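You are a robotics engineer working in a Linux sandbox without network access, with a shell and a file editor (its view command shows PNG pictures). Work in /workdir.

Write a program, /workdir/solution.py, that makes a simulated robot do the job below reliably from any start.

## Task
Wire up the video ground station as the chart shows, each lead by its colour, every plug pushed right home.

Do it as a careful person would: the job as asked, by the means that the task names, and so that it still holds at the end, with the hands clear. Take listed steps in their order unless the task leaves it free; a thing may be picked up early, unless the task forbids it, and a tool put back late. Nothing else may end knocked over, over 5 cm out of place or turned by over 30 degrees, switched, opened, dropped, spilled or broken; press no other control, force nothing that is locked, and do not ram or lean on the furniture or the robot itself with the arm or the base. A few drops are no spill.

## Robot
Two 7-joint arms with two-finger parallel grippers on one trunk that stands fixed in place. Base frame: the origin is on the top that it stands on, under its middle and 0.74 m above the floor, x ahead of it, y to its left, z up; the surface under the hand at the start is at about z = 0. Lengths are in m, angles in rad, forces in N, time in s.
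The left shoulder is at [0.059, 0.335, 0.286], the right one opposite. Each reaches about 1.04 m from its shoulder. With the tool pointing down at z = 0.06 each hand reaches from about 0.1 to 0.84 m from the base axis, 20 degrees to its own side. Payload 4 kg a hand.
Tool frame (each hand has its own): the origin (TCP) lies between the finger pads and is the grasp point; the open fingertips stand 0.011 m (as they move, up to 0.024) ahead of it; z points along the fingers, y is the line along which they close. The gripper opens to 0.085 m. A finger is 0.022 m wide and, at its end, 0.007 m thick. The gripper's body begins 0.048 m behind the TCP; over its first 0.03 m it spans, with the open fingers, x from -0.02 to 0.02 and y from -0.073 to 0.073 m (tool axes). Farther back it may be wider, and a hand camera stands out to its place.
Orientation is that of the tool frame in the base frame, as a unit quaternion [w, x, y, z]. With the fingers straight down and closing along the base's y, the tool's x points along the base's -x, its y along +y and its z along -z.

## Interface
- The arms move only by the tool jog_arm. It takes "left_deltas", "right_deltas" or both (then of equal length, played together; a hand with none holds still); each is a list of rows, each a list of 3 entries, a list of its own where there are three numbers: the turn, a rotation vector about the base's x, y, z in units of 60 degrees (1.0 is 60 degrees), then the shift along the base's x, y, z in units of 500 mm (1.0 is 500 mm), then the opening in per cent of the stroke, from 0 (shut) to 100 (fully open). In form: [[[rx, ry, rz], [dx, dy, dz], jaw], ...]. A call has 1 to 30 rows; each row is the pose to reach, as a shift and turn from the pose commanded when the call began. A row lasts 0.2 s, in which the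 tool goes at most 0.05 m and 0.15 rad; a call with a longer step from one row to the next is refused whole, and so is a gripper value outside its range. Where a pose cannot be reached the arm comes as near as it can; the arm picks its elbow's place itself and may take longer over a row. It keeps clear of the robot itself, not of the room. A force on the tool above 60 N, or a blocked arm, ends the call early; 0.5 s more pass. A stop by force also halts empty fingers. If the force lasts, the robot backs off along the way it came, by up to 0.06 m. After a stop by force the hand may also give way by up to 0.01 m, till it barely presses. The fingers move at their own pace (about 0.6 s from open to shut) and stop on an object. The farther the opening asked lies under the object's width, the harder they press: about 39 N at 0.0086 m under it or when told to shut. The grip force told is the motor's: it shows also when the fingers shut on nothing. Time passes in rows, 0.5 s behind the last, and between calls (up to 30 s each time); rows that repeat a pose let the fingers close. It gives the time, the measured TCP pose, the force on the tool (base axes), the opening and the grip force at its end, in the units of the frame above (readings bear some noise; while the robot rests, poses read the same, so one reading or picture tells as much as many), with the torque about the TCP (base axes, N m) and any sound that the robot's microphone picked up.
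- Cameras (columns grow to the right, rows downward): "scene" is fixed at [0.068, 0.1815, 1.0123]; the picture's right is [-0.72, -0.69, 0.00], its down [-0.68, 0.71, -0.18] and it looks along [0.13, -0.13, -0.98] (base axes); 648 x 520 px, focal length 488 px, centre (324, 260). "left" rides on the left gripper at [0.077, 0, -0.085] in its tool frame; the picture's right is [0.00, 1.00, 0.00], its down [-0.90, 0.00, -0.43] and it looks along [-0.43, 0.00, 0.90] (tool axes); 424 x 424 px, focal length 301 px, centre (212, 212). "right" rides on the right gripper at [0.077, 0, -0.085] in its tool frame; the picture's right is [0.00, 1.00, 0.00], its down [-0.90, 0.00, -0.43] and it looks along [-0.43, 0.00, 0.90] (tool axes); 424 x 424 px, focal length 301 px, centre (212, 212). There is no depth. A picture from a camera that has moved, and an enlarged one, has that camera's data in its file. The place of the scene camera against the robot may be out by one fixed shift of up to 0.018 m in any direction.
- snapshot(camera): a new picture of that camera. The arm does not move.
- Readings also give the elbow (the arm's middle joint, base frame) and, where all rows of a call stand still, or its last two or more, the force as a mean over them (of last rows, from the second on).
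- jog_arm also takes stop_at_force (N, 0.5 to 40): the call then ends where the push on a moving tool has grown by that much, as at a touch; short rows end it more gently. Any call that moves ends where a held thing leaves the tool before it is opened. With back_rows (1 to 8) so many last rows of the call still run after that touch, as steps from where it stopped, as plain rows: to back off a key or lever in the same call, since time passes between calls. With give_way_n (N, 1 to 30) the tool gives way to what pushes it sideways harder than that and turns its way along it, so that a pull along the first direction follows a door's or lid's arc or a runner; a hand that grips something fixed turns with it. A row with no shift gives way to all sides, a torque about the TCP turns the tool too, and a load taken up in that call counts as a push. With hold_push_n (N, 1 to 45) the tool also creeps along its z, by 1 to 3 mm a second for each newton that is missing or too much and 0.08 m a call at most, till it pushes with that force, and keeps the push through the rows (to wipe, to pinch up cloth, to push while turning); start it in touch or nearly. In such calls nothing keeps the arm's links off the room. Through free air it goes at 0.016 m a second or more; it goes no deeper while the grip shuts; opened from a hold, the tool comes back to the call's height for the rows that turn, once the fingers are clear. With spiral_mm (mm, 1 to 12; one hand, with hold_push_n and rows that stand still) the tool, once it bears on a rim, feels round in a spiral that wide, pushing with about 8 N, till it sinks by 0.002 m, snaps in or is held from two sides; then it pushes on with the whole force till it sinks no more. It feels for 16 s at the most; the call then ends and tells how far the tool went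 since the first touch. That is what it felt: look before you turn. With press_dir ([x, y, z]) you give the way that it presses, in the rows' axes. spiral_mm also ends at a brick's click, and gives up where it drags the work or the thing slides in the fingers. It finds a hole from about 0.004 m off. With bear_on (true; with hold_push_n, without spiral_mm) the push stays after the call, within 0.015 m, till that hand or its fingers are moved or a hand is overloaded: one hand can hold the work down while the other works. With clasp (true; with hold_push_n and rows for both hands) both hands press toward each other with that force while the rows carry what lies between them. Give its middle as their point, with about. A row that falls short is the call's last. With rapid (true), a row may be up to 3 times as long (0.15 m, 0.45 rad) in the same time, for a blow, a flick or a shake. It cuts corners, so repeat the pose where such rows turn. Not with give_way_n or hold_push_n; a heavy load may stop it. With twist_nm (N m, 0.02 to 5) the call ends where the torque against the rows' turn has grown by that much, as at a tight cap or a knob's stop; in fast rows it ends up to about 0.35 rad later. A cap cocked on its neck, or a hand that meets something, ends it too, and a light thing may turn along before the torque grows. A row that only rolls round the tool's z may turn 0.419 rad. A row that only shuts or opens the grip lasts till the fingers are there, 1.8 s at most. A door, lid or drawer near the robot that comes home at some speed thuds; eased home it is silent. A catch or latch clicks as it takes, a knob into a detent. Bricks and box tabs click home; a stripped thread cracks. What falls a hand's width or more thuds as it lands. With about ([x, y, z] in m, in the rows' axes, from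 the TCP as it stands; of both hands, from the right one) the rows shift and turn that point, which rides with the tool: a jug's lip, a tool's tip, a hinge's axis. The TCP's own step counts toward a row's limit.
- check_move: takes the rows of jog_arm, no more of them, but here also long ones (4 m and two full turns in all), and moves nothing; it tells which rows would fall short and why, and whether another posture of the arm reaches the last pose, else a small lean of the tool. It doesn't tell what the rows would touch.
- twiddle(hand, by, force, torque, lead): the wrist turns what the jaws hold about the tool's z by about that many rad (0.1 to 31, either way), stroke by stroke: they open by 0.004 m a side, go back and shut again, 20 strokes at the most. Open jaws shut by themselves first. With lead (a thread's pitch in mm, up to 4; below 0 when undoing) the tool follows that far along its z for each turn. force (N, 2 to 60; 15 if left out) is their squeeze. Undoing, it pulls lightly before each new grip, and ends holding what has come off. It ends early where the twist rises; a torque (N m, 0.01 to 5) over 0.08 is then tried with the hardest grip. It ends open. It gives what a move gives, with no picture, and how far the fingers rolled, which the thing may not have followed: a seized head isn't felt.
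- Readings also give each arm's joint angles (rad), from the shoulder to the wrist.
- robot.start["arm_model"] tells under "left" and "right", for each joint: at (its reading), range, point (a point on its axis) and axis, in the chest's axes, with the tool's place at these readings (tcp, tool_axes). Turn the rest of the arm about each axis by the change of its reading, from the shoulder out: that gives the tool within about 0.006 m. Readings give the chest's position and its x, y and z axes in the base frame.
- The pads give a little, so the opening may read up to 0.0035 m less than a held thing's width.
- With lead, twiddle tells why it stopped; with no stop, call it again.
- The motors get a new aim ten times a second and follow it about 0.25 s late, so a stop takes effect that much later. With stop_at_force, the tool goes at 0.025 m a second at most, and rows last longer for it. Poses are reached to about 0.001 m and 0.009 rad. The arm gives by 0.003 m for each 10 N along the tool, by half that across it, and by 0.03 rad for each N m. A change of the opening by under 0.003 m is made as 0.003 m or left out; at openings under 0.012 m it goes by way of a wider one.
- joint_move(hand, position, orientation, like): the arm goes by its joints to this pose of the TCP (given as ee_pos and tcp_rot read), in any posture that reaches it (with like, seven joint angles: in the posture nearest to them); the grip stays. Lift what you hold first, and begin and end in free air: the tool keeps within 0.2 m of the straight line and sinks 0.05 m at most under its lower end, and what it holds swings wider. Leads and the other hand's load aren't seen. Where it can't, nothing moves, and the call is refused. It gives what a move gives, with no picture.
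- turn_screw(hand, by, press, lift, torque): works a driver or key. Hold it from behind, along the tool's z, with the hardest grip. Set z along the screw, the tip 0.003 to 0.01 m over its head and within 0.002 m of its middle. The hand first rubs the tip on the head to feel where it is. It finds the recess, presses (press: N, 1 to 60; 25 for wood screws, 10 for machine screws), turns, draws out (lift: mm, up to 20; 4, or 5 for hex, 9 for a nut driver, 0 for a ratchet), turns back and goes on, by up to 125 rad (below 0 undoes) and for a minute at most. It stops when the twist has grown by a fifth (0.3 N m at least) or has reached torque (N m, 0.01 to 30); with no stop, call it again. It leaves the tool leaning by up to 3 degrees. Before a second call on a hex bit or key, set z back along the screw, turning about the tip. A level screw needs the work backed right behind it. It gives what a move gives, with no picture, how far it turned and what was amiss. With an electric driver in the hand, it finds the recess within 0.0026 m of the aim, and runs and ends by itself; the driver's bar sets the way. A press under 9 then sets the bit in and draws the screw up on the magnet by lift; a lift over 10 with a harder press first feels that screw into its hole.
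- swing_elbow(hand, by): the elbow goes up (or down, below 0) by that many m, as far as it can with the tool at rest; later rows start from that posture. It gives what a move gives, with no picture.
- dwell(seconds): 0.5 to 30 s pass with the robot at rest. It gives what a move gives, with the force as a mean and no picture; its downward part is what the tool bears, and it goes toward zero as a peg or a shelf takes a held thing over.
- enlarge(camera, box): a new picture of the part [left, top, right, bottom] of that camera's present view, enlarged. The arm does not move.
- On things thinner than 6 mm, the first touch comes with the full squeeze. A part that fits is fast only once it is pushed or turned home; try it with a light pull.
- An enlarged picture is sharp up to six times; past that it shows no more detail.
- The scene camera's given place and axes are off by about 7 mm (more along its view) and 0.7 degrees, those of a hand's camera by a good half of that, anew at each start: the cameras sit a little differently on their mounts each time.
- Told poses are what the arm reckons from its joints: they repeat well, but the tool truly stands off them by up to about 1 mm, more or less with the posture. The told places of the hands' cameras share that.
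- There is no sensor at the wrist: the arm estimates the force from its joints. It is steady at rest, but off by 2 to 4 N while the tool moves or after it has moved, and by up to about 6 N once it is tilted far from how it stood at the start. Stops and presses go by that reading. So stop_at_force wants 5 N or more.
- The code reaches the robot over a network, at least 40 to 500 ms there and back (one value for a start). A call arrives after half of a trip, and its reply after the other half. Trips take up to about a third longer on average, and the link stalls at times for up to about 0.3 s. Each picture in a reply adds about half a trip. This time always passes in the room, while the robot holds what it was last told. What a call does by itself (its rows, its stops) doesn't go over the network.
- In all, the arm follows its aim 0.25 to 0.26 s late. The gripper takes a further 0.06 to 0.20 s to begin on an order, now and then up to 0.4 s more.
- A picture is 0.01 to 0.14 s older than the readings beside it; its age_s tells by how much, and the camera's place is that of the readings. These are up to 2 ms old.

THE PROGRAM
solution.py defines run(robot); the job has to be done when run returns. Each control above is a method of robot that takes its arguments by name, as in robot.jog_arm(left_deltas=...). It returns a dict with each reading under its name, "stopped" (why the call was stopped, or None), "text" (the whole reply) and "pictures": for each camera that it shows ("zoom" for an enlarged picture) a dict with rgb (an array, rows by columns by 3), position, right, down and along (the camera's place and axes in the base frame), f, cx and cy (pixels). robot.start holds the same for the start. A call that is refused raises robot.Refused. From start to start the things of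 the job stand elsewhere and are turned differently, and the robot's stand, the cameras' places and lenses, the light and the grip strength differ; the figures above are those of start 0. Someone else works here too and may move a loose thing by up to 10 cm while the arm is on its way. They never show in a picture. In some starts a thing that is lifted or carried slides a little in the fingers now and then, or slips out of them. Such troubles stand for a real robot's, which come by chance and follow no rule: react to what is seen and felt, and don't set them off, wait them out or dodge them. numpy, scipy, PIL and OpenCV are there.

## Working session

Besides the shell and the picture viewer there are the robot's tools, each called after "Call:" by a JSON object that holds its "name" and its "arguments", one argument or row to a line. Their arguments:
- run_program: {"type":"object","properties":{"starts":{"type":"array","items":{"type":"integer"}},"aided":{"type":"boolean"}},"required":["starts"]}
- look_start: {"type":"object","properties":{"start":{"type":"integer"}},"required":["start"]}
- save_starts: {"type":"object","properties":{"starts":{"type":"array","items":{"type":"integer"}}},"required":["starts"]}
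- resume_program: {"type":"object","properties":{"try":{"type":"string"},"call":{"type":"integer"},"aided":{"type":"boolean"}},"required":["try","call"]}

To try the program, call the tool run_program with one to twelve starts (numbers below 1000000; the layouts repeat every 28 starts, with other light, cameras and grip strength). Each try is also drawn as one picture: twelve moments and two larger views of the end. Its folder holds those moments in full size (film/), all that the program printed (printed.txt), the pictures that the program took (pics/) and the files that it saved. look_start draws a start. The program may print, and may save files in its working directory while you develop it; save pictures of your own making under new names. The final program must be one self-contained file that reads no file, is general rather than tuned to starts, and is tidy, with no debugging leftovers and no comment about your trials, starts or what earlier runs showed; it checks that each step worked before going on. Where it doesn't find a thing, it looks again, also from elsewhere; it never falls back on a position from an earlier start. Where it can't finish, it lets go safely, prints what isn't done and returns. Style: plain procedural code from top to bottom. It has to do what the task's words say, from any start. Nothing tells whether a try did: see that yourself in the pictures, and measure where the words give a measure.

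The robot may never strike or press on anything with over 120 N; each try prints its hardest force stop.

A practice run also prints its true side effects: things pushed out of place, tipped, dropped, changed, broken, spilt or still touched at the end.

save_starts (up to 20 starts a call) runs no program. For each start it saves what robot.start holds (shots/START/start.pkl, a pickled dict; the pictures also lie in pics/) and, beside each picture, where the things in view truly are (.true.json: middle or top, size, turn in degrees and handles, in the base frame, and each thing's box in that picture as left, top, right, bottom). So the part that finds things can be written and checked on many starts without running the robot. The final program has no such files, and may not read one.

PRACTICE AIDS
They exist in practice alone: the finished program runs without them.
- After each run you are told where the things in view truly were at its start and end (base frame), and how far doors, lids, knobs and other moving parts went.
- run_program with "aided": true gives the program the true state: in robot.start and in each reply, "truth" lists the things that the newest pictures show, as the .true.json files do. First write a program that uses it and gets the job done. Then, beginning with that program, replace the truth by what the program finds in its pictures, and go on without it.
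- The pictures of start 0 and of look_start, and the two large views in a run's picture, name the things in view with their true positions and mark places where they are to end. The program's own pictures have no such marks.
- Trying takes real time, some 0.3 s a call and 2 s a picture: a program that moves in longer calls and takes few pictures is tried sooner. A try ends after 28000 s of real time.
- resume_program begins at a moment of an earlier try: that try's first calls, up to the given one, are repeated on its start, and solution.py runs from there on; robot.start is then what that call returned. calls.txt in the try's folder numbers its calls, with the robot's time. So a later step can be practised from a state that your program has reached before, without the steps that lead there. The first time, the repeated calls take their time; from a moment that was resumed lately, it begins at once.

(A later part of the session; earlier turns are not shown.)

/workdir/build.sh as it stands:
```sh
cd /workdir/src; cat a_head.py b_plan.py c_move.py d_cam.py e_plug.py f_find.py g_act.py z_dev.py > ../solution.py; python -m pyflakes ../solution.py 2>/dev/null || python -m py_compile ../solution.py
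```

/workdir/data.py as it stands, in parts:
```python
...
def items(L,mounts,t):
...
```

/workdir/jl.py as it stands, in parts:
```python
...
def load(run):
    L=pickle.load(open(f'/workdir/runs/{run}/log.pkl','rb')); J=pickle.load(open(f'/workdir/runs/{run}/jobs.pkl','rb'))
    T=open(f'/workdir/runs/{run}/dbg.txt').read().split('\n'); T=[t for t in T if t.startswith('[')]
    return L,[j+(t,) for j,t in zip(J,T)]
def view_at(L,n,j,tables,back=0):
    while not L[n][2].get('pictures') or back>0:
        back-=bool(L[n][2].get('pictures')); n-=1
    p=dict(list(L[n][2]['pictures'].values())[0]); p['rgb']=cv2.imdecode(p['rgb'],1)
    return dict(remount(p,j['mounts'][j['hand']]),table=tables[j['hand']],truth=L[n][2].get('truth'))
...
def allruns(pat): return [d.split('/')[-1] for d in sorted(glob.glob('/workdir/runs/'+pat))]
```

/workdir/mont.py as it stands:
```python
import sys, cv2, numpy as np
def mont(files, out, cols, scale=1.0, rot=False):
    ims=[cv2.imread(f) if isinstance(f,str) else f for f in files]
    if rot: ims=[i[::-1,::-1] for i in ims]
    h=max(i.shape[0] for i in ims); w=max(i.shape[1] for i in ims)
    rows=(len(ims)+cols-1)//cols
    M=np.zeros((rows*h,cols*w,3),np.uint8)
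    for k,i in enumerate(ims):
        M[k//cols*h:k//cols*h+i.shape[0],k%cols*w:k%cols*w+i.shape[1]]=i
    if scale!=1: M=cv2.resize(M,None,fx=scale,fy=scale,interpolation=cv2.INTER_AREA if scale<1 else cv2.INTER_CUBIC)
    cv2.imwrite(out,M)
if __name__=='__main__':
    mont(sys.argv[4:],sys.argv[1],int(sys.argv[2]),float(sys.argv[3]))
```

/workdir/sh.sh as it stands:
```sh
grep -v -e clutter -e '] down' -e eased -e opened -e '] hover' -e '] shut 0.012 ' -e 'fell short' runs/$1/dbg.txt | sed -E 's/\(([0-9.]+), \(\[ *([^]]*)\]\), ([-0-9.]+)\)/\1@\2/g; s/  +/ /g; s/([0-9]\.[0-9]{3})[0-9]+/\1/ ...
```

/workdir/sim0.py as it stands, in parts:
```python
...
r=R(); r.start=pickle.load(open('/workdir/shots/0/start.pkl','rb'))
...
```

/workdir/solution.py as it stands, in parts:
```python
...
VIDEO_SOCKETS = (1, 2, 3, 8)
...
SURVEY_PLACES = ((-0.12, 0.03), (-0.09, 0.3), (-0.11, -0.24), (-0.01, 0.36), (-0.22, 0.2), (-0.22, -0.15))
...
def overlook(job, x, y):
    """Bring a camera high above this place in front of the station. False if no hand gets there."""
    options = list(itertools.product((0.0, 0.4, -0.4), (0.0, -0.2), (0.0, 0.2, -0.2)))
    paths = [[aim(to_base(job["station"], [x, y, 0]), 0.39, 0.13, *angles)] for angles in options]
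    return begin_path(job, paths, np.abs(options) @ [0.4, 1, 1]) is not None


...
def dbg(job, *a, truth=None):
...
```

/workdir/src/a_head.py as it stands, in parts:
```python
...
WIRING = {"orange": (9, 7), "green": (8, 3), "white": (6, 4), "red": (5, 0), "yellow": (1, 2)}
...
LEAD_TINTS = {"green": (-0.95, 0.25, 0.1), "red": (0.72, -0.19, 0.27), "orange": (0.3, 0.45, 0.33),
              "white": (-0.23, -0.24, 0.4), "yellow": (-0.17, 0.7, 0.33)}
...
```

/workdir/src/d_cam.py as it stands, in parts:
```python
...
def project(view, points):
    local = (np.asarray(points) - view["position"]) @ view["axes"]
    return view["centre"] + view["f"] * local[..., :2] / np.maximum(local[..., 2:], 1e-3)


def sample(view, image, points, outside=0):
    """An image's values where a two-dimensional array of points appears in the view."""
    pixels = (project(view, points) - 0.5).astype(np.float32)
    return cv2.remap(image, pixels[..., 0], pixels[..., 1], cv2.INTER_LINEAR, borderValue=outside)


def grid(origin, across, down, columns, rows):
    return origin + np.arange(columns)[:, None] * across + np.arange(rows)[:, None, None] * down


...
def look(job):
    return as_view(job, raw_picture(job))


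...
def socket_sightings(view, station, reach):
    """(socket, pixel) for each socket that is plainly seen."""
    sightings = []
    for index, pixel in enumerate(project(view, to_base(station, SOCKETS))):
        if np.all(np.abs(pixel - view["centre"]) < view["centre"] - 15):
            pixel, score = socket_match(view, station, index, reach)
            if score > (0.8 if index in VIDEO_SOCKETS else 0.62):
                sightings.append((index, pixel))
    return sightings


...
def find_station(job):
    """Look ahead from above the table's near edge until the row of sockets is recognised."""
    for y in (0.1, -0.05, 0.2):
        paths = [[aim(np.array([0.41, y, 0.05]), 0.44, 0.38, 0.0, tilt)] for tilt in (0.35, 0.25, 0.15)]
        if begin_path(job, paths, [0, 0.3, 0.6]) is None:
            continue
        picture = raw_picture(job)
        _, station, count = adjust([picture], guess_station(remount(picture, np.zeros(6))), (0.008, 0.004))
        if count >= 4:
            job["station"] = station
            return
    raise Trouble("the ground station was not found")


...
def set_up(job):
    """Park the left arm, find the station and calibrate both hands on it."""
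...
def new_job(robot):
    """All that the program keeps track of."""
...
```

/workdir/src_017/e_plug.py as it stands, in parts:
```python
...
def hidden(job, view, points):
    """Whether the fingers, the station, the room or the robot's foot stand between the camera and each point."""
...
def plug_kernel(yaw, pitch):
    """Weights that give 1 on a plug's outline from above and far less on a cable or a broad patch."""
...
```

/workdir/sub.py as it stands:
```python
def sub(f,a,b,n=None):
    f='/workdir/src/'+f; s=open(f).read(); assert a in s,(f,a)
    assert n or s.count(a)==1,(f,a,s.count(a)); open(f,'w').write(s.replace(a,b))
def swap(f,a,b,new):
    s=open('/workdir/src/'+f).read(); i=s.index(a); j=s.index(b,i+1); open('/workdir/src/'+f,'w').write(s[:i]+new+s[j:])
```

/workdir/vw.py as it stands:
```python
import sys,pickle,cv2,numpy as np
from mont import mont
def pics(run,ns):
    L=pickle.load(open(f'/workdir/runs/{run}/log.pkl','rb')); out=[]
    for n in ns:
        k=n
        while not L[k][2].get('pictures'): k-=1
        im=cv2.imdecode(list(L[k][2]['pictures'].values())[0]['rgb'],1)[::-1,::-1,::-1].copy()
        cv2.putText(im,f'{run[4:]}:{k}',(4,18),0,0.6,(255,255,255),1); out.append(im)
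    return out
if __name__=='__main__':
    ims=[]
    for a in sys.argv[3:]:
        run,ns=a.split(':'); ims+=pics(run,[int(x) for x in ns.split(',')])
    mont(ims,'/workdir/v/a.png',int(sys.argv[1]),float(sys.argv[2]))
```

View /workdir/v/a.png

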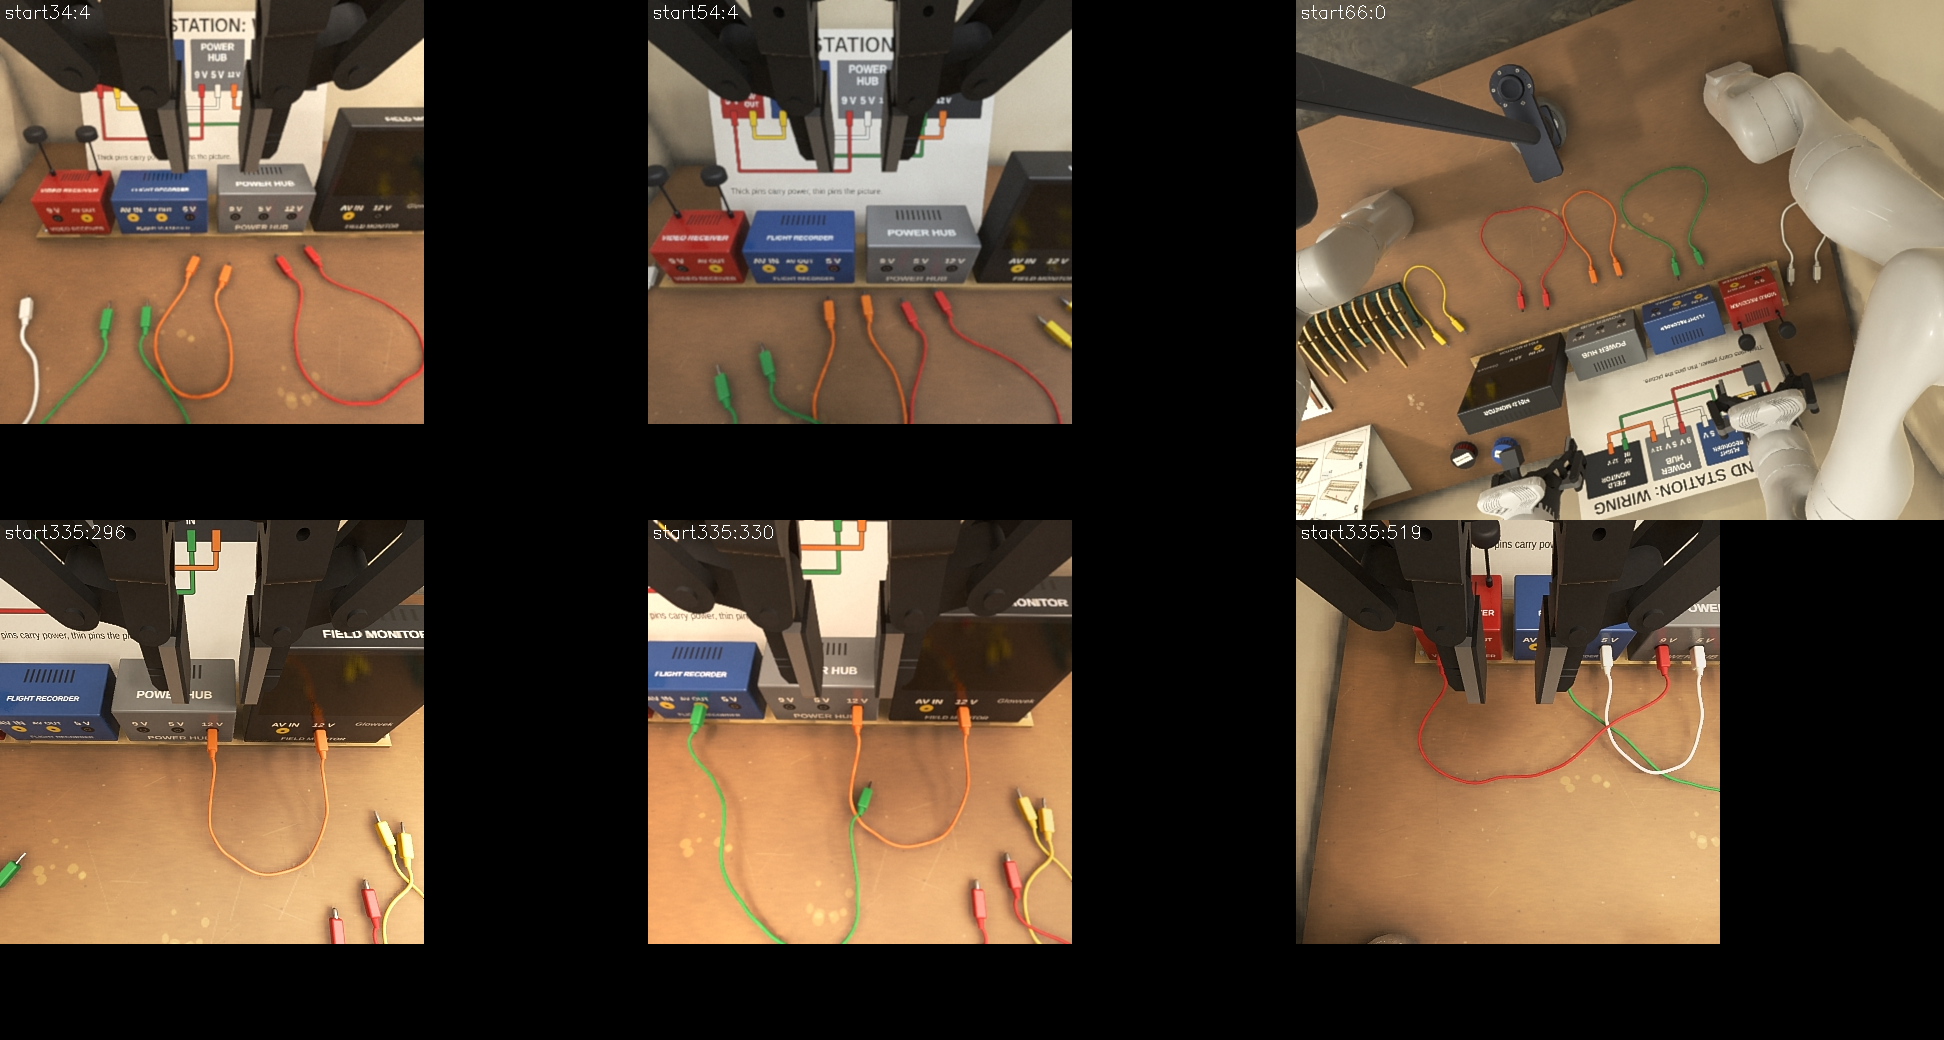

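```bash
cd /workdir && bash sh.sh 018_start335 | grep -v -e line_up -e '] push' -e '] check' -e '] shut' | awk '/search/{k=$3; if(k==last){n++; if(n>0 && $4!~/-0.11,/) next} else n=0; last=k; print; next}{last=""; print}' | cut -c1-125 | head -120
```

```text
[25] search yellow (-0.12, 0.03) [0.57@-0.046, -0.225]
[32] search yellow (-0.11, -0.24) [0.57@-0.045, -0.225]
[49] measure yellow left 0.93 (([ 0.393, -0.232, 0.006]), ([-18.325, 0.37 ]))
[51] shift yellow 3 288 ('left', (0.3, 0.0, 0.001, 0.0), ([-0.126, -0.307]))
[66] search yellow (-0.12, 0.03) []
[73] search yellow (-0.11, -0.24) []
[84] search red (-0.12, 0.03) [0.99@-0.044, -0.088, 0.86@-0.084, -0.167, 0.56@-0.071, -0.091, 0.46@-
[92] measure red left 0.97 (([ 0.357, -0.17 , 0.006]), ([ 3.62, -0.28]))
[93] shift red 3 288 ('left', (0.0, 0.0, 0.001, 0.0), ([-0.209, -0.173]))
[107] search red (-0.12, 0.03) [0.97@-0.045, -0.091, 0.55@-0.07, -0.1 , 0.44@-0.177, -0.154]
[114] search red (-0.11, -0.24) [0.98@-0.045, -0.091, 0.62@-0.177, -0.156, 0.56@-0.071, -0.1 ]
[131] measure red left 0.97 (([ 0.262, -0.158, 0.007]), ([22.693, 0.468]))
[132] shift red 3 288 ('left', (0.0, 0.0, 0.001, 0.0), ([-0.209, -0.131]))
[145] search red (-0.12, 0.03) [0.96@-0.045, -0.091, 0.55@-0.071, -0.1 ]
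[152] search red (-0.11, -0.24) [0.96@-0.045, -0.09 , 0.55@-0.07, -0.1 ]
[169] measure red left 0.97 (([ 0.247, -0.123, 0.007]), ([29.348, -0.093]))
[170] shift red 3 288 ('left', (0.0, 0.0, 0.001, 0.0), ([-0.197, -0.248]))
[184] search red (-0.12, 0.03) [0.94@-0.048, -0.092, 0.5@-0.07 , -0.109]
[191] search red (-0.11, -0.24) [0.94@-0.047, -0.091, 0.5@-0.069, -0.108]
[208] measure red left 0.94 (([ 0.391, -0.095, 0.006]), ([28.863, -0.376]))
[210] shift red 3 288 ('left', (0.0, -0.01, 0.001, 0.0), ([-0.228, -0.206]))
[225] search orange (-0.12, 0.03) [0.95@-0.054, 0.032, 0.92@-0.027, -0.01 , 0.47@-0.077, 0.016, 0.45
[231] measure orange left 0.92 (([ 0.412, -0.013, 0.006]), ([32.405, -0.042]))
[233] plug_in orange 9 40 ('left', (0.42, -0.004, 0.001), 0.565, 0.0) None False
[249] search orange (-0.12, 0.03) [0.8@-0.065, 0.012]
[256] search orange (-0.11, -0.24) [0.8@-0.064, 0.013]
[271] measure orange left 0.95 (([0.374, 0.009, 0.006]), ([57.237, 0.741]))
[272] plug_in orange 7 40 ('left', (0.2, -0.004, 0.001), 0.998, 0.0) None False
[288] search green (-0.12, 0.03) [0.99@-0.164, 0.161, 0.98@-0.137, 0.205, 0.61@-0.162, 0.218, 0.56@-
[294] measure green left 0.97 (([0.277, 0.159, 0.006]), ([-34.084, 0.057]))
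[294] plug_in green 8 40 False None False
[299] plug_in green 3 600 ('right', (0.2, -0.004, 0.001), -0.594, 0.0) [-0.119 -0.074 0. ] (([ 0.611, 0.373, 0.542, -0.062]),
[320] search green (-0.12, 0.03) [0.94@-0.104, -0.085, 0.56@-0.127, -0.075, 0.55@-0.209, -0.077, 0.5
[326] measure green right 0.94 (([ 0.332, -0.085, 0.01 ]), ([-18.145, -18.91 ]))
[326] plug_in green 8 0 False None False
[328] shift green 4 96 False
[334] drag green 4 504 ('left', ([-0.155, -0.069]), ([0.033, 0. ]), ([-0.2 , -0.141]), -0.188)
[347] search green (-0.12, 0.03) [0.98@-0.142, -0.152, 0.6@-0.16 , -0.132, 0.54@-0.178, -0.118, 0.54
[353] measure green left 0.82 (([ 0.296, -0.152, 0.007]), ([-45.625, -1.15 ]))
[355] plug_in green 8 30 ('left', (0.42, -0.004, 0.004), -0.796, 0.0) None False
[372] search white (-0.12, 0.03) [0.84@-0.113, 0.278]
[380] measure white left 0.98 (([0.328, 0.277, 0.006]), ([-28.964, 0.153]))
[385] plug_in white 6 600 ('right', (0.2, -0.004, 0.001), -0.505, 0.0) [-0.14 0.076 0. ] (([0.392, 0.486, 0.238, 0.032]), 0.1
[406] search white (-0.12, 0.03) [0.97@-0.129, 0.064, 0.55@-0.051, -0.041, 0.52@-0.14, 0.04, 0.47@-0
[412] measure white right 0.93 (([0.31 , 0.062, 0.007]), ([56.895, 2.737]))
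[413] plug_in white 4 20 ('right', (0.08, -0.004, 0.001), 0.993, 0.0) None False
[435] search red (-0.12, 0.03) []
[440] search red (-0.11, -0.24) []
[455] measure red left 0.98 (([ 0.224, -0.208, 0.006]), ([-2.522, -0.193]))
[459] plug_in red 5 600 ('left', (0.2, -0.004, 0.001), -0.044, 0.0) [-0.116 0.202 0. ] (([0.612, 0.293, 0.559, 0.106]), 0.466
[481] search red (-0.12, 0.03) [0.96@-0.111, 0.204, 0.58@-0.127, 0.182, 0.5@-0.049, 0.014, 0.49@-0.1
[487] measure red left 0.98 (([0.33 , 0.203, 0.006]), ([48.757, -0.355]))
[491] plug_in red 0 40 ('right', (0.2, -0.004, 0.001), 0.850, 0.0) None False
[507] search yellow (-0.12, 0.03) [0.43@-0.131, -0.173]
[512] search yellow (-0.11, -0.24) [0.43@-0.131, -0.173]
[527] measure yellow left 0.45 (([ 0.295, -0.146, 0.016]), ([169.137, 2.304]))
[533] measure yellow left 0.53 (([ 0.318, -0.199, 0.001]), ([87.721, -2.532]))
[537] drag yellow 4 0 False
[537] TROUBLE yellow no hand can get at the yellow lead
[539] search yellow (-0.12, 0.03) []
[546] search yellow (-0.11, -0.24) []
[561] measure yellow left 0.91 (([ 0.329, -0.273, 0.006]), ([-51.801, 0.445]))
[567] measure yellow left 0.43 (([ 0.318, -0.186, 0.013]), ([79.953, 14.05 ]))
[573] measure yellow left 0.46 (([ 0.316, -0.177, 0.01 ]), ([94.963, 23.754]))
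[576] shift yellow 4 160 ('left', (0.0, 0.01, 0.001, 0.0), ([-0.172, -0.263]))
[589] search yellow (-0.12, 0.03) []
[596] search yellow (-0.11, -0.24) []
[605] TROUBLE yellow no hand can get at the yellow lead
[607] search yellow (-0.12, 0.03) []
[611] search yellow (-0.11, -0.24) []
[623] measure yellow left 0.93 (([ 0.258, -0.265, 0.007]), ([-0.163, 0.831]))
[627] drag yellow 4 0 False
[627] TROUBLE yellow no hand can get at the yellow lead
[629] search yellow (-0.12, 0.03) []
[636] search yellow (-0.11, -0.24) []
[651] measure yellow left 0.93 (([ 0.257, -0.265, 0.008]), ([-0.323, 0.477]))
[656] plug_in yellow 1 600 ('left', (0.08, -0.004, 0.001), -0.005, 0.0) [-0.113 0.172 0. ] (([ 0.377, -0.021, 0.111, 0.634]),
[662] TROUBLE yellow the fingers met something on the way down
[665] search yellow (-0.12, 0.03) []
[669] search yellow (-0.11, -0.24) []
[685] measure yellow right 0.9 (([ 0.24 , -0.29 , 0.007]), ([-31.218, -2.477]))
[687] shift yellow 4 32 False
[689] drag yellow 4 0 False
[689] TROUBLE yellow no hand can get at the yellow lead
[692] search yellow (-0.12, 0.03) []
[697] search yellow (-0.11, -0.24) []
[712] measure yellow left 0.92 (([ 0.258, -0.265, 0.007]), ([0.252, 0.347]))
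[715] plug_in yellow 1 600 ('left', (0.08, -0.004, 0.001), 0.004, 0.0) [-0.113 0.175 0. ] (([ 0.381, -0.201, 0.144, 0.287]), 
[740] search yellow (-0.12, 0.03) [1.0@-0.116, 0.189, 0.74@-0.11 , 0.246, 0.73@-0.081, 0.246, 0.71@-
[746] measure yellow left 0.97 (([0.324, 0.185, 0.007]), ([-55.481, -5.462]))
[750] plug_in yellow 2 40 ('right', (0.2, -0.004, 0.001), -0.968, 0.0) None False
```

```bash
cd /workdir && python vw.py 3 1.0 018_start335:32,114,440,512,596,636; python - <<'E'
from jl import *
L,J=load('018_start335')
print(J[0][3])
j=[j for j in J if j[0]==512][0]; v=view_at(L,512,j[2],j[3]); print(v['rgb'].reshape(-1,3).max(0))
E
```

```text
{'right': array([190., 124.,  79.]), 'left': array([177., 119.,  75.])}
[255 255 255]
```

View /workdir/v/a.png

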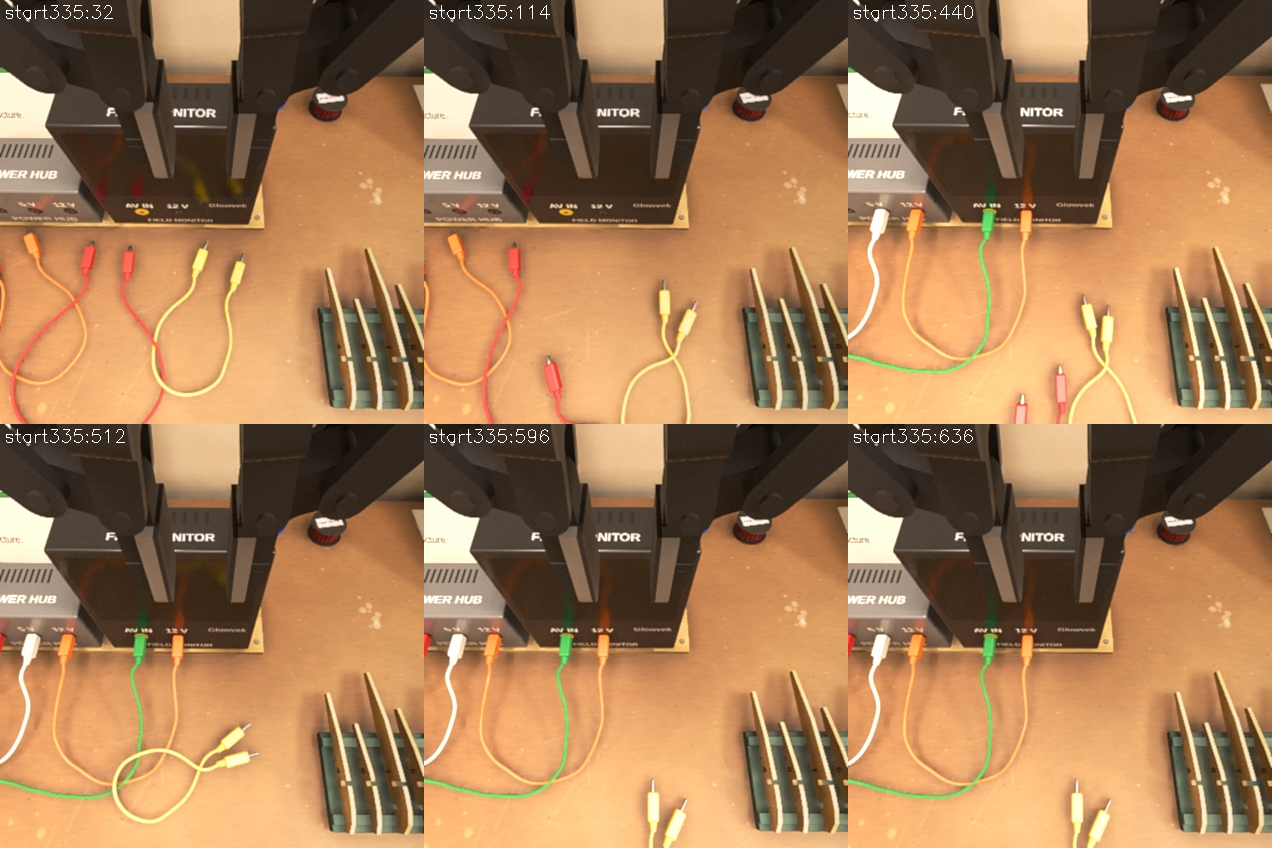

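```bash
cd /workdir && python - <<'E'
from sub import *
sub('d_cam.py','if count >= 4:','if count >= 3:')
sub('d_cam.py','(0.8 if index in VIDEO_SOCKETS else 0.62)','(0.75 if index in VIDEO_SOCKETS else 0.62)')
E
bash build.sh; cat >> solution.py <<'E'

def _run(robot):
    job = new_job(robot); set_up(job)
    for x, y in SURVEY_PLACES:
        if not overlook(job, x, y): continue
        look(job)
        for box in ([0,0,424,250],[0,0,424,424],[0,0,250,250],[174,0,424,250],[0,0,424,300]):
            try:
                p = robot.enlarge(camera=job['hand'], box=box)['pictures']['zoom']
                if y == 0.03: print(box, p['rgb'].shape, p['f'], p['cx'], p['cy'], np.median(p['rgb'].reshape(-1,3),0))
            except robot.Refused as e: print(e)
        dbg(job, 'probe', x, y)
E
```

```text
(no output)
```

Call:
{"name": "run_program", "arguments": {
  "starts": [335,310],
  "aided": true
}}

```text
start 335: the program ran to its end; ended at 89 s after 71 calls; force stops 0; side effects: none; picture: runs/019_start335/film.png
truly, at the start (base frame, m): white power lead middle [0.261, 0.344, 0.003]; white power plug middle [0.353, 0.321, 0.006], turned -117.0 degrees; white power plug middle [0.328, 0.278, 0.006], turned -119.0 degrees; green video lead middle [0.188, 0.248, 0.003]; green video plug middle [0.305, 0.206, 0.006], turned -122.0 degrees; green video plug middle [0.278, 0.159, 0.006], turned -124.0 degrees; orange power lead middle [0.313, -0.044, 0.002]; orange power plug middle [0.384, 0.031, 0.006], turned -59.0 degrees; orange power plug middle [0.411, -0.012, 0.006], turned -58.0 degrees; red power lead middle [0.272, -0.113, 0.004]; red power plug middle [0.394, -0.089, 0.006], turned -92.0 degrees; red power plug middle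 [0.388, -0.14, 0.006], turned -88.0 degrees; yellow video lead middle [0.299, -0.225, 0.004]; yellow video plug middle [0.395, -0.232, 0.006], turned -108.0 degrees; yellow video plug middle [0.379, -0.279, 0.006], turned -108.0 degrees; wiring chart middle [0.636, 0.06, 0.133], turned -90.0 degrees
truly, at the end (base frame, m): white power lead middle [0.261, 0.344, 0.003]; white power plug middle [0.353, 0.321, 0.006], turned -117.0 degrees; white power plug middle [0.328, 0.278, 0.006], turned -119.0 degrees; green video lead middle [0.188, 0.248, 0.003]; green video plug middle [0.305, 0.206, 0.006], turned -122.0 degrees; green video plug middle [0.278, 0.159, 0.006], turned -124.0 degrees; orange power lead middle [0.313, -0.044, 0.002]; orange power plug middle [0.384, 0.031, 0.006], turned -59.0 degrees; orange power plug middle [0.411, -0.012, 0.006], turned -58.0 degrees; red power lead middle [0.272, -0.113, 0.004]; red power plug middle [0.394, -0.089, 0.006], turned -92.0 degrees; red power plug middle [0.388, -0.14, 0.006], turned -88.0 degrees; yellow video lead middle [0.299, -0.225, 0.004]; yellow video plug middle [0.395, -0.232, 0.006], turned -108.0 degrees; yellow video plug middle [0.379, -0.279, 0.006], turned -108.0 degrees; wing rib middle [0.308, -0.387, 0.026], turned -90.0 degrees
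[0, 0, 424, 250] (424, 424, 3) 301.3 212.0 212.0 [155. 107.  75.]
[0, 0, 424, 424] (424, 424, 3) 301.3 212.0 212.0 [160. 111.  78.]
[0, 0, 250, 250] (424, 424, 3) 511.0 359.6 359.6 [186. 133.  90.]
[174, 0, 424, 250] (424, 424, 3) 511.0 64.4 359.6 [168. 117.  78.]
[0, 0, 424, 300] (424, 424, 3) 301.3 212.0 212.0 [151. 105.  73.]
real time 83 calls 71 troubles 0

start 310: the program ran to its end; ended at 97 s after 67 calls; force stops 0; side effects: none; picture: runs/019_start310/film.png
truly, at the start (base frame, m): white power lead middle [0.29, 0.368, 0.003]; white power plug middle [0.377, 0.402, 0.006], turned -84.0 degrees; white power plug middle [0.382, 0.353, 0.006], turned -84.0 degrees; green video lead middle [0.186, 0.178, 0.004]; green video plug middle [0.308, 0.197, 0.006], turned -92.0 degrees; green video plug middle [0.307, 0.147, 0.006], turned -94.0 degrees; orange power lead middle [0.198, 0.089, 0.002]; orange power plug middle [0.301, 0.08, 0.006], turned -108.0 degrees; orange power plug middle [0.284, 0.033, 0.006], turned -108.0 degrees; red power lead middle [0.215, -0.132, 0.002]; red power plug middle [0.297, -0.042, 0.006], turned -54.0 degrees; red power plug middle [0.326, -0.083, 0.006], turned -54.0 degrees; yellow video lead middle [0.123, -0.219, 0.003]; yellow video plug middle [0.218, -0.235, 0.006], turned -115.0 degrees; yellow video plug middle [0.197, -0.28, 0.006], turned -115.0 degrees; wiring chart middle [0.588, 0.083, 0.133], turned -90.0 degrees
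truly, at the end (base frame, m): white power lead middle [0.29, 0.368, 0.003]; white power plug middle [0.382, 0.353, 0.006], turned -84.0 degrees; green video lead middle [0.186, 0.178, 0.004]; green video plug middle [0.307, 0.147, 0.006], turned -94.0 degrees; orange power lead middle [0.198, 0.089, 0.002]; orange power plug middle [0.301, 0.08, 0.006], turned -108.0 degrees; orange power plug middle [0.284, 0.033, 0.006], turned -108.0 degrees; red power lead middle [0.215, -0.132, 0.002]; red power plug middle [0.297, -0.042, 0.006], turned -54.0 degrees; red power plug middle [0.326, -0.083, 0.006], turned -54.0 degrees; yellow video lead middle [0.123, -0.219, 0.003]; yellow video plug middle [0.218, -0.235, 0.006], turned -115.0 degrees; yellow video plug middle [0.197, -0.28, 0.006], turned -115.0 degrees; wing rib middle [0.258, -0.387, 0.026], turned -90.0 degrees; wing rib middle [0.24, -0.414, 0.024], turned -90.0 degrees; wing rib middle [0.272, -0.441, 0.027], turned -90.0 degrees
[0, 0, 424, 250] (424, 424, 3) 301.3 212.0 212.0 [118.  87.  61.]
[0, 0, 424, 424] (424, 424, 3) 301.3 212.0 212.0 [124.  92.  64.]
[0, 0, 250, 250] (424, 424, 3) 511.0 359.6 359.6 [148. 109.  76.]
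[174, 0, 424, 250] (424, 424, 3) 511.0 64.4 359.6 [135.  99.  67.]
[0, 0, 424, 300] (424, 424, 3) 301.3 212.0 212.0 [132.  98.  69.]
real time 90 calls 67 troubles 0
```

```bash
cd /workdir && bash build.sh; grep probe runs/019_start335/dbg.txt; n=$(grep 'probe -0.11' runs/019_start335/dbg.txt | tr -d '[]' | cut -d' ' -f1); python vw.py 3 1.0 019_start335:$((n-5)),$((n-4)),$((n-3)),$((n-2)),$((n-1)),$n
```

```text
[30] probe -0.12 0.03
[37] probe -0.09 0.3
[47] probe -0.11 -0.24
[57] probe -0.01 0.36
[64] probe -0.22 0.2
[71] probe -0.22 -0.15
```

View /workdir/v/a.png

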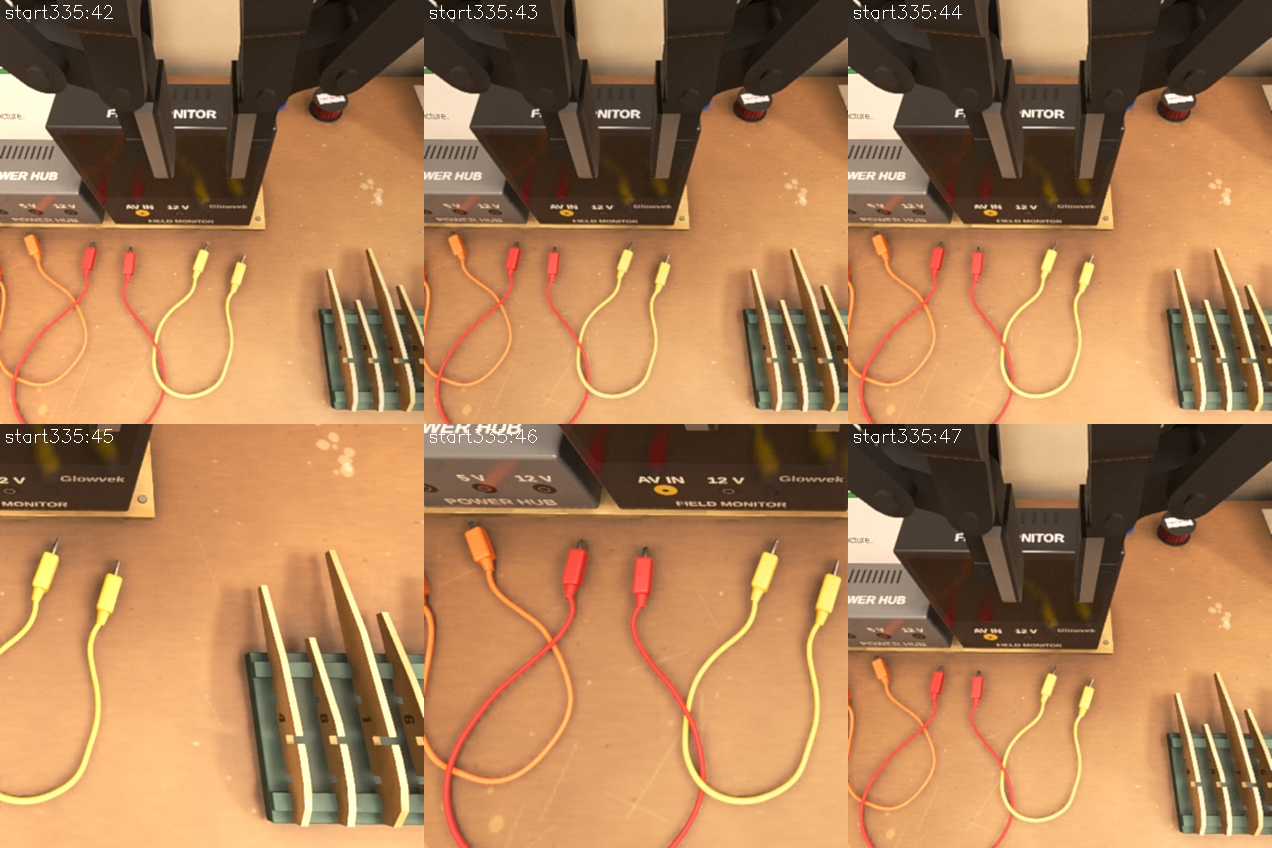

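```bash
cd /workdir && cat > mkset.py <<'E'
from jl import *
import os
D=[]
for run in allruns('01[3-9]_*'):
    L,J=load(run); last=-99
    for j in J:
        if j[1] not in('search','probe'): continue
        n=j[0]-5*(j[1]=='probe')
        try: v=view_at(L,n,j[2],j[3])
        except Exception as e: continue
        if not v['truth']: continue
        T=[(t['name'].split()[0],t) for t in v['truth'] if 'plug' in t['name']]
        p=list(L[n][2]['pictures'].values())[0]
        D.append(dict(run=run,n=n,v={k:x for k,x in v.items() if k not in('rgb','truth')},png=p['rgb'],T=T,job=dict(station=j[2]['station'],seated=j[2]['seated'])))
print(len(D),len({d['run'].split('start')[1] for d in D})); pickle.dump(D,open('S.pkl','wb'))
E
python mkset.py; cat > tint.py <<'E'
from jl import *
D=pickle.load(open('S.pkl','rb')); rows={c:[] for c in WIRING}
for d in D:
    v=dict(d['v'],rgb=cv2.imdecode(d['png'],1))
    small=cv2.resize(v['rgb'],None,fx=.25,fy=.25,interpolation=cv2.INTER_AREA); bg=cv2.resize(cv2.medianBlur(small,11),(424,424))
    for c,t in d['T']:
        if t['centre'][2]>0.012: continue
        P=np.array(t['centre'])+[0,0,.004]; u=project(v,P)
        if min(u)<8 or max(u)>416 or hidden(d['job'],v,P[None])[0]: continue
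        x,y=u.astype(int); rows[c].append(np.r_[np.median(v['rgb'][y-2:y+3,x-2:x+3].reshape(-1,3),0),bg[y,x],v['table']])
pickle.dump(rows,open('rows.pkl','wb'))
for c,R in rows.items():
    R=np.array(R); l=np.log(R+4); print(c,len(R))
    for a,b in((0,110),(110,140),(140,170),(170,195),(195,215),(215,230),(230,256)):
        k=(R[:,3]>=a)&(R[:,3]<b)
        if k.sum()<2: continue
        e=l[k,:3]-l[k,3:6]; g=l[k,:3]-l[k,6:]; b_=l[k,3:6]-l[k,6:]
        print('  ',a,k.sum(),np.median(R[k,:3],0),'loc',np.median(e,0).round(2),'tint',np.median(-np.diff(g),0).round(2),np.diff(g).std(0).round(2),'bg',np.median(-np.diff(b_),0).round(2))
E
python tint.py
```

```text
Traceback (most recent call last):
  File "/workdir/mkset.py", line 5, in <module>
    L,J=load(run); last=-99
        ~~~~^^^^^
  File "/workdir/jl.py", line 5, in load
    L=pickle.load(open(f'/workdir/runs/{run}/log.pkl','rb')); J=pickle.load(open(f'/workdir/runs/{run}/jobs.pkl','rb'))
                  ~~~~^^^^^^^^^^^^^^^^^^^^^^^^^^^^^^^^^^^^^
FileNotFoundError: [Errno 2] No such file or directory: '/workdir/runs/016_start32/log.pkl'
Traceback (most recent call last):
  File "/workdir/tint.py", line 2, in <module>
    D=pickle.load(open('S.pkl','rb')); rows={c:[] for c in WIRING}
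                  ~~~~^^^^^^^^^^^^^^
FileNotFoundError: [Errno 2] No such file or directory: 'S.pkl'
```

```bash
cd /workdir && sed -i "s/01\[3-9\]_/01[34579]_/; s/^    L,J=load(run); last=-99/    if not os.path.exists(f'runs\/{run}\/log.pkl'): continue\n    L,J=load(run)/" mkset.py && python mkset.py && python tint.py
```

```text
1288 34
orange 378
   0 33 [196.  95.  35.] loc [ 0.7   0.28 -0.25] tint [0.4  0.57] [0.02 0.05] bg [-0.01  0.03]
   110 99 [224. 119.  48.] loc [ 0.57  0.27 -0.18] tint [0.3  0.47] [0.07 0.11] bg [0.01 0.02]
   140 144 [247. 149.  72.] loc [ 0.47  0.29 -0.02] tint [0.19 0.3 ] [0.09 0.1 ] bg [ 0.01 -0.  ]
   170 66 [255. 175.  95.] loc [0.31 0.29 0.08] tint [0.02 0.21] [0.07 0.1 ] bg [-0.   -0.01]
   195 25 [255. 198. 116.] loc [0.23 0.29 0.14] tint [-0.08  0.14] [0.06 0.11] bg [-0.04 -0.01]
   215 10 [255.  226.5 153. ] loc [0.15 0.29 0.22] tint [-0.2   0.02] [0.05 0.11] bg [-0.06 -0.04]
green 605
   0 115 [ 54. 123.  64.] loc [-0.53  0.46  0.2 ] tint [-1.08  0.27] [0.13 0.03] bg [-0.09 -0.  ]
   110 255 [ 70. 153.  78.] loc [-0.57  0.44  0.17] tint [-1.08  0.27] [0.07 0.04] bg [-0.08 -0.01]
   140 190 [ 85.  182.5  96. ] loc [-0.56  0.42  0.16] tint [-1.07  0.25] [0.09 0.06] bg [-0.08 -0.01]
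   170 29 [107. 209. 119.] loc [-0.51  0.4   0.18] tint [-1.01  0.21] [0.1  0.07] bg [-0.11 -0.01]
   195 9 [133. 244. 149.] loc [-0.39  0.37  0.23] tint [-0.91  0.11] [0.12 0.09] bg [-0.13 -0.04]
   215 5 [146. 255. 169.] loc [-0.42  0.33  0.23] tint [-0.86  0.06] [0.11 0.09] bg [-0.13 -0.04]
   230 2 [172.  255.  193.5] loc [-0.31  0.26  0.27] tint [-0.71 -0.07] [0.11 0.08] bg [-0.14 -0.06]
white 413
   0 61 [200. 191. 169.] loc [0.67 0.91 1.16] tint [-0.25 -0.26] [0.02 0.03] bg [-0.02 -0.  ]
   110 150 [222.5 214.  198. ] loc [0.58 0.83 1.11] tint [-0.27 -0.28] [0.02 0.03] bg [-0.01 -0.01]
   140 112 [251.5 244.  229. ] loc [0.47 0.76 1.05] tint [-0.31 -0.33] [0.02 0.03] bg [-0.02 -0.03]
   170 60 [255.  254.5 251. ] loc [0.34 0.6  0.92] tint [-0.32 -0.36] [0.02 0.04] bg [-0.05 -0.04]
   195 18 [255. 255. 255.] loc [0.22 0.44 0.74] tint [-0.32 -0.34] [0.02 0.02] bg [-0.11 -0.02]
   215 8 [255. 255. 255.] loc [0.15 0.34 0.6 ] tint [-0.32 -0.34] [0. 0.] bg [-0.11 -0.08]
   230 4 [255. 255. 255.] loc [0.08 0.23 0.49] tint [-0.32 -0.34] [0. 0.] bg [-0.18 -0.08]
red 778
   0 45 [169.  52.  45.] loc [ 0.52 -0.27 -0.09] tint [ 0.86 -0.25] [0.17 0.14] bg [ 0.07 -0.07]
   110 196 [199.  68.  60.] loc [ 0.45 -0.24 -0.05] tint [ 0.74 -0.26] [0.18 0.11] bg [ 0.03 -0.07]
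   140 317 [230.  85.  74.] loc [ 0.39 -0.23 -0.04] tint [ 0.66 -0.27] [0.16 0.09] bg [ 0.03 -0.07]
   170 151 [249. 105.  94.] loc [ 0.32 -0.17  0.02] tint [ 0.5  -0.29] [0.13 0.07] bg [ 0.03 -0.09]
   195 49 [255. 123. 111.] loc [ 0.22 -0.13  0.04] tint [ 0.4 -0.3] [0.12 0.02] bg [ 0.02 -0.12]
   215 16 [255.  162.  149.5] loc [0.14 0.02 0.17] tint [ 0.1  -0.31] [0.11 0.07] bg [-0.02 -0.12]
   230 4 [255.  181.5 171.5] loc [0.06 0.04 0.23] tint [ 0.02 -0.31] [0.09 0.01] bg [-0.02 -0.12]
yellow 960
   0 73 [198. 158.  38.] loc [ 0.65  0.74 -0.16] tint [-0.07  0.96] [0.06 0.18] bg [-0.02  0.04]
   110 206 [222.5 195.   58.5] loc [ 0.55  0.71 -0.02] tint [-0.17  0.78] [0.08 0.19] bg [-0.03  0.02]
   140 352 [247. 224.  84.] loc [0.45 0.65 0.08] tint [-0.23  0.56] [0.06 0.2 ] bg [-0.03 -0.  ]
   170 237 [255. 242. 117.] loc [0.32 0.57 0.26] tint [-0.3  0.3] [0.08 0.28] bg [-0.04 -0.  ]
   195 72 [255.  254.  139.5] loc [0.22 0.48 0.3 ] tint [-0.32  0.2 ] [0.09 0.25] bg [-0.06  0.  ]
   215 16 [255.  255.  184.5] loc [0.16 0.39 0.45] tint [-0.32 -0.04] [0.04 0.21] bg [-0.06 -0.02]
   230 4 [255.  254.5 178. ] loc [0.08 0.31 0.28] tint [-0.31  0.01] [0.03 0.23] bg [-0.08 -0.03]
```

```bash
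cd /workdir && cat > tint2.py <<'E'
from jl import *
import sim0
from multiprocessing import Pool
D=pickle.load(open('S.pkl','rb'))
old=sim0.lead_maps
def make(T,lo=125,span=100,own=225,ospan=25,cos=0.8):
  T=np.array(T,np.float32)
  def lead_maps(view):
    rgb = view["rgb"].astype(np.float32)
    logs = np.log(cv2.GaussianBlur(rgb, (0, 0), 0.6) + 4) - np.log(view["table"] + 4).astype(np.float32)
    light = view["rgb"].max(2)
    small = cv2.resize(light, None, fx=0.25, fy=0.25, interpolation=cv2.INTER_AREA)
    around = cv2.resize(cv2.medianBlur(small, 2 * int(view["f"] / 60) + 1), light.shape[::-1]).astype(np.float32)
    light=light.astype(np.float32)
    tint = np.dstack([logs[..., 0] - logs[..., 1], logs[..., 1] - logs[..., 2], 0.7 * np.maximum(np.log((light+4)/(around+4)), 0)])
    glare=np.clip((around-lo)/span,0,1)*np.clip((light-own)/ospan,0,1)
    tints=T[:,0]+glare[...,None,None]*(T[:,1]-T[:,0])
    lengths = np.linalg.norm(tints, axis=-1)
    share = (tint[:,:,None]*tints).sum(-1) / lengths
    best = (share == share.max(2, keepdims=True)) & (share > cos * np.linalg.norm(tint, axis=2, keepdims=True))
    maps = np.clip((share / lengths - 0.2) / 0.4, 0, 1) * best * (light[...,None] > 45)
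    return {colour: np.ascontiguousarray(maps[..., k]) for k, colour in enumerate(LEAD_TINTS)}
  return lead_maps
A=[[(-0.95,.25,.1),(-.8,.07,.1)],[(.72,-.19,.27),(.18,-.31,.1)],[(.3,.45,.33),(-.15,.08,.12)],[(-.23,-.24,.4),(-.32,-.38,.12)],[(-.17,.7,.33),(-.33,.03,.11)]]
V={'old':old,'A':make(A)}
exec(open('var.py').read())
K=[plug_kernel(y,0.0015) for y in np.linspace(-np.pi,np.pi,32,endpoint=False)]
def one(i):
    cv2.setNumThreads(1); d=D[i]; v=dict(d['v'],rgb=cv2.imdecode(d['png'],1)); out=[]
    bg=cv2.resize(cv2.medianBlur(cv2.resize(v['rgb'].max(2),None,fx=.25,fy=.25,interpolation=cv2.INTER_AREA),11),(424,424))
    M={k:f(v) for k,f in V.items()}
    for c,t in d['T']:
        P=np.array(t['centre']); u=project(v,P)
        if P[2]>0.012 or min(u)<25 or max(u)>399 or hidden(d['job'],v,P[None])[0]: continue
        pts=grid(np.r_[P[:2]-0.042,0.007],np.array([.0015,0,0]),np.array([0,.0015,0]),57,57)
        k0=int(round((np.radians(t['yaw']+90)+np.pi)/(np.pi/16))); r=[]
        for k in V:
            s={}
            for cc in WIRING:
                im=sample(v,M[k][cc],pts); s[cc]=max(cv2.matchTemplate(im,K[kk%32],cv2.TM_CCORR).max() for kk in(k0,k0+16))
            r+=[s.pop(c),max(s.values())]
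        out.append((c,bg[int(u[1]),int(u[0])],*r))
    return out
if __name__=='__main__':
    with Pool(2) as p: R=sum(p.map(one,range(0,len(D),int(sys.argv[1]))),[])
    print(list(V))
    for c in WIRING:
        X=np.array([r[1:] for r in R if r[0]==c],float)
        for a,b in((0,150),(150,180),(180,205),(205,256)):
            x=X[(X[:,0]>=a)&(X[:,0]<b)]
            if len(x): print('%6s %3d %4d'%(c,a,len(x)),' | '.join('%3.0f %3.0f x%2.0f'%(100*(x[:,1+2*k]>.8).mean(),100*(x[:,1+2*k]>.55).mean(),100*(x[:,2+2*k]>.5).mean()) for k in range(len(V))))
E
echo "" > var.py; time OMP_NUM_THREADS=1 python tint2.py 1
```

```text
['old', 'A']
orange   0  168  98 100 x 1 |  98 100 x 1
orange 150  120  72  88 x 0 |  84  92 x 0
orange 180   56   2  36 x 0 |  55  68 x 0
orange 205   17   0   0 x 0 |  24  53 x 0
 green   0  393  99 100 x 0 |  99 100 x 0
 green 150  166  99 100 x 1 |  99 100 x 1
 green 180   19 100 100 x 0 | 100 100 x 0
 green 205   16 100 100 x 0 | 100 100 x 0
 white   0  237  98 100 x 0 |  98 100 x 0
 white 150   85  95  98 x 1 |  95  98 x 1
 white 180   34  88  94 x 0 |  88  94 x 0
 white 205   16  25  44 x 0 |  88 100 x 0
   red   0  333  83  97 x 4 |  83  97 x 4
   red 150  266  91  98 x 0 |  91  98 x 0
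   red 180   79  91 100 x 0 |  96 100 x 0
   red 205   38  37  87 x 0 |  95  97 x 0
yellow   0  337  93  99 x 2 |  93  99 x 2
yellow 150  317  64  91 x 4 |  66  95 x 4
yellow 180  160  21  51 x10 |  56  75 x10
yellow 205   38   0  32 x 3 |  11  24 x16
real	1m33.459s
user	2m49.785s
sys	0m12.643s
```

```bash
cd /workdir && cat > tint3.py <<'E'
from tint2 import *
rng=np.random.default_rng(0); tiles=[]; name=sys.argv[1]; cnt={}
for i in rng.permutation(len(D)):
    d=D[i]; v=dict(d['v'],rgb=cv2.imdecode(d['png'],1)); M=None
    for c,t in d['T']:
        P=np.array(t['centre']); u=project(v,P)
        if c not in sys.argv[2].split(',') or P[2]>0.012 or min(u)<25 or max(u)>399 or hidden(d['job'],v,P[None])[0] or cnt.get((d['run'],c),0)>=1: continue
        M=M or V[name](v)
        pts=grid(np.r_[P[:2]-0.042,0.007],np.array([.0015,0,0]),np.array([0,.0015,0]),57,57); k0=int(round((np.radians(t['yaw']+90)+np.pi)/(np.pi/16)))
        s=max(cv2.matchTemplate(sample(v,M[c],pts),K[kk%32],cv2.TM_CCORR).max() for kk in(k0,k0+16))
        if s<0.6:
            cnt[(d['run'],c)]=1; x,y=u.astype(int); sl=np.s_[y-25:y+25,x-25:x+25]
            col=sum(M[k][sl][...,None]*np.array(q) for k,q in dict(green=(0,255,0),red=(0,0,255),orange=(0,128,255),white=(255,255,255),yellow=(0,255,255)).items())
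            im=cv2.resize(np.hstack([v['rgb'][sl][...,::-1],col.astype(np.uint8)]),None,fx=3,fy=3,interpolation=0)
            cv2.putText(im,'%s %.2f %s'%(d['run'][9:],s,v['rgb'][y,x]),(2,12),0,.45,(255,255,0),1); tiles.append(im)
    if len(tiles)>=20: break
tiles=(tiles+[tiles[0]*0]*20)[:20]
cv2.imwrite('v/a.png',np.vstack([np.hstack(tiles[k:k+4]) for k in range(0,20,4)]))
E
python tint3.py A yellow,orange
```

```text
(no output)
```

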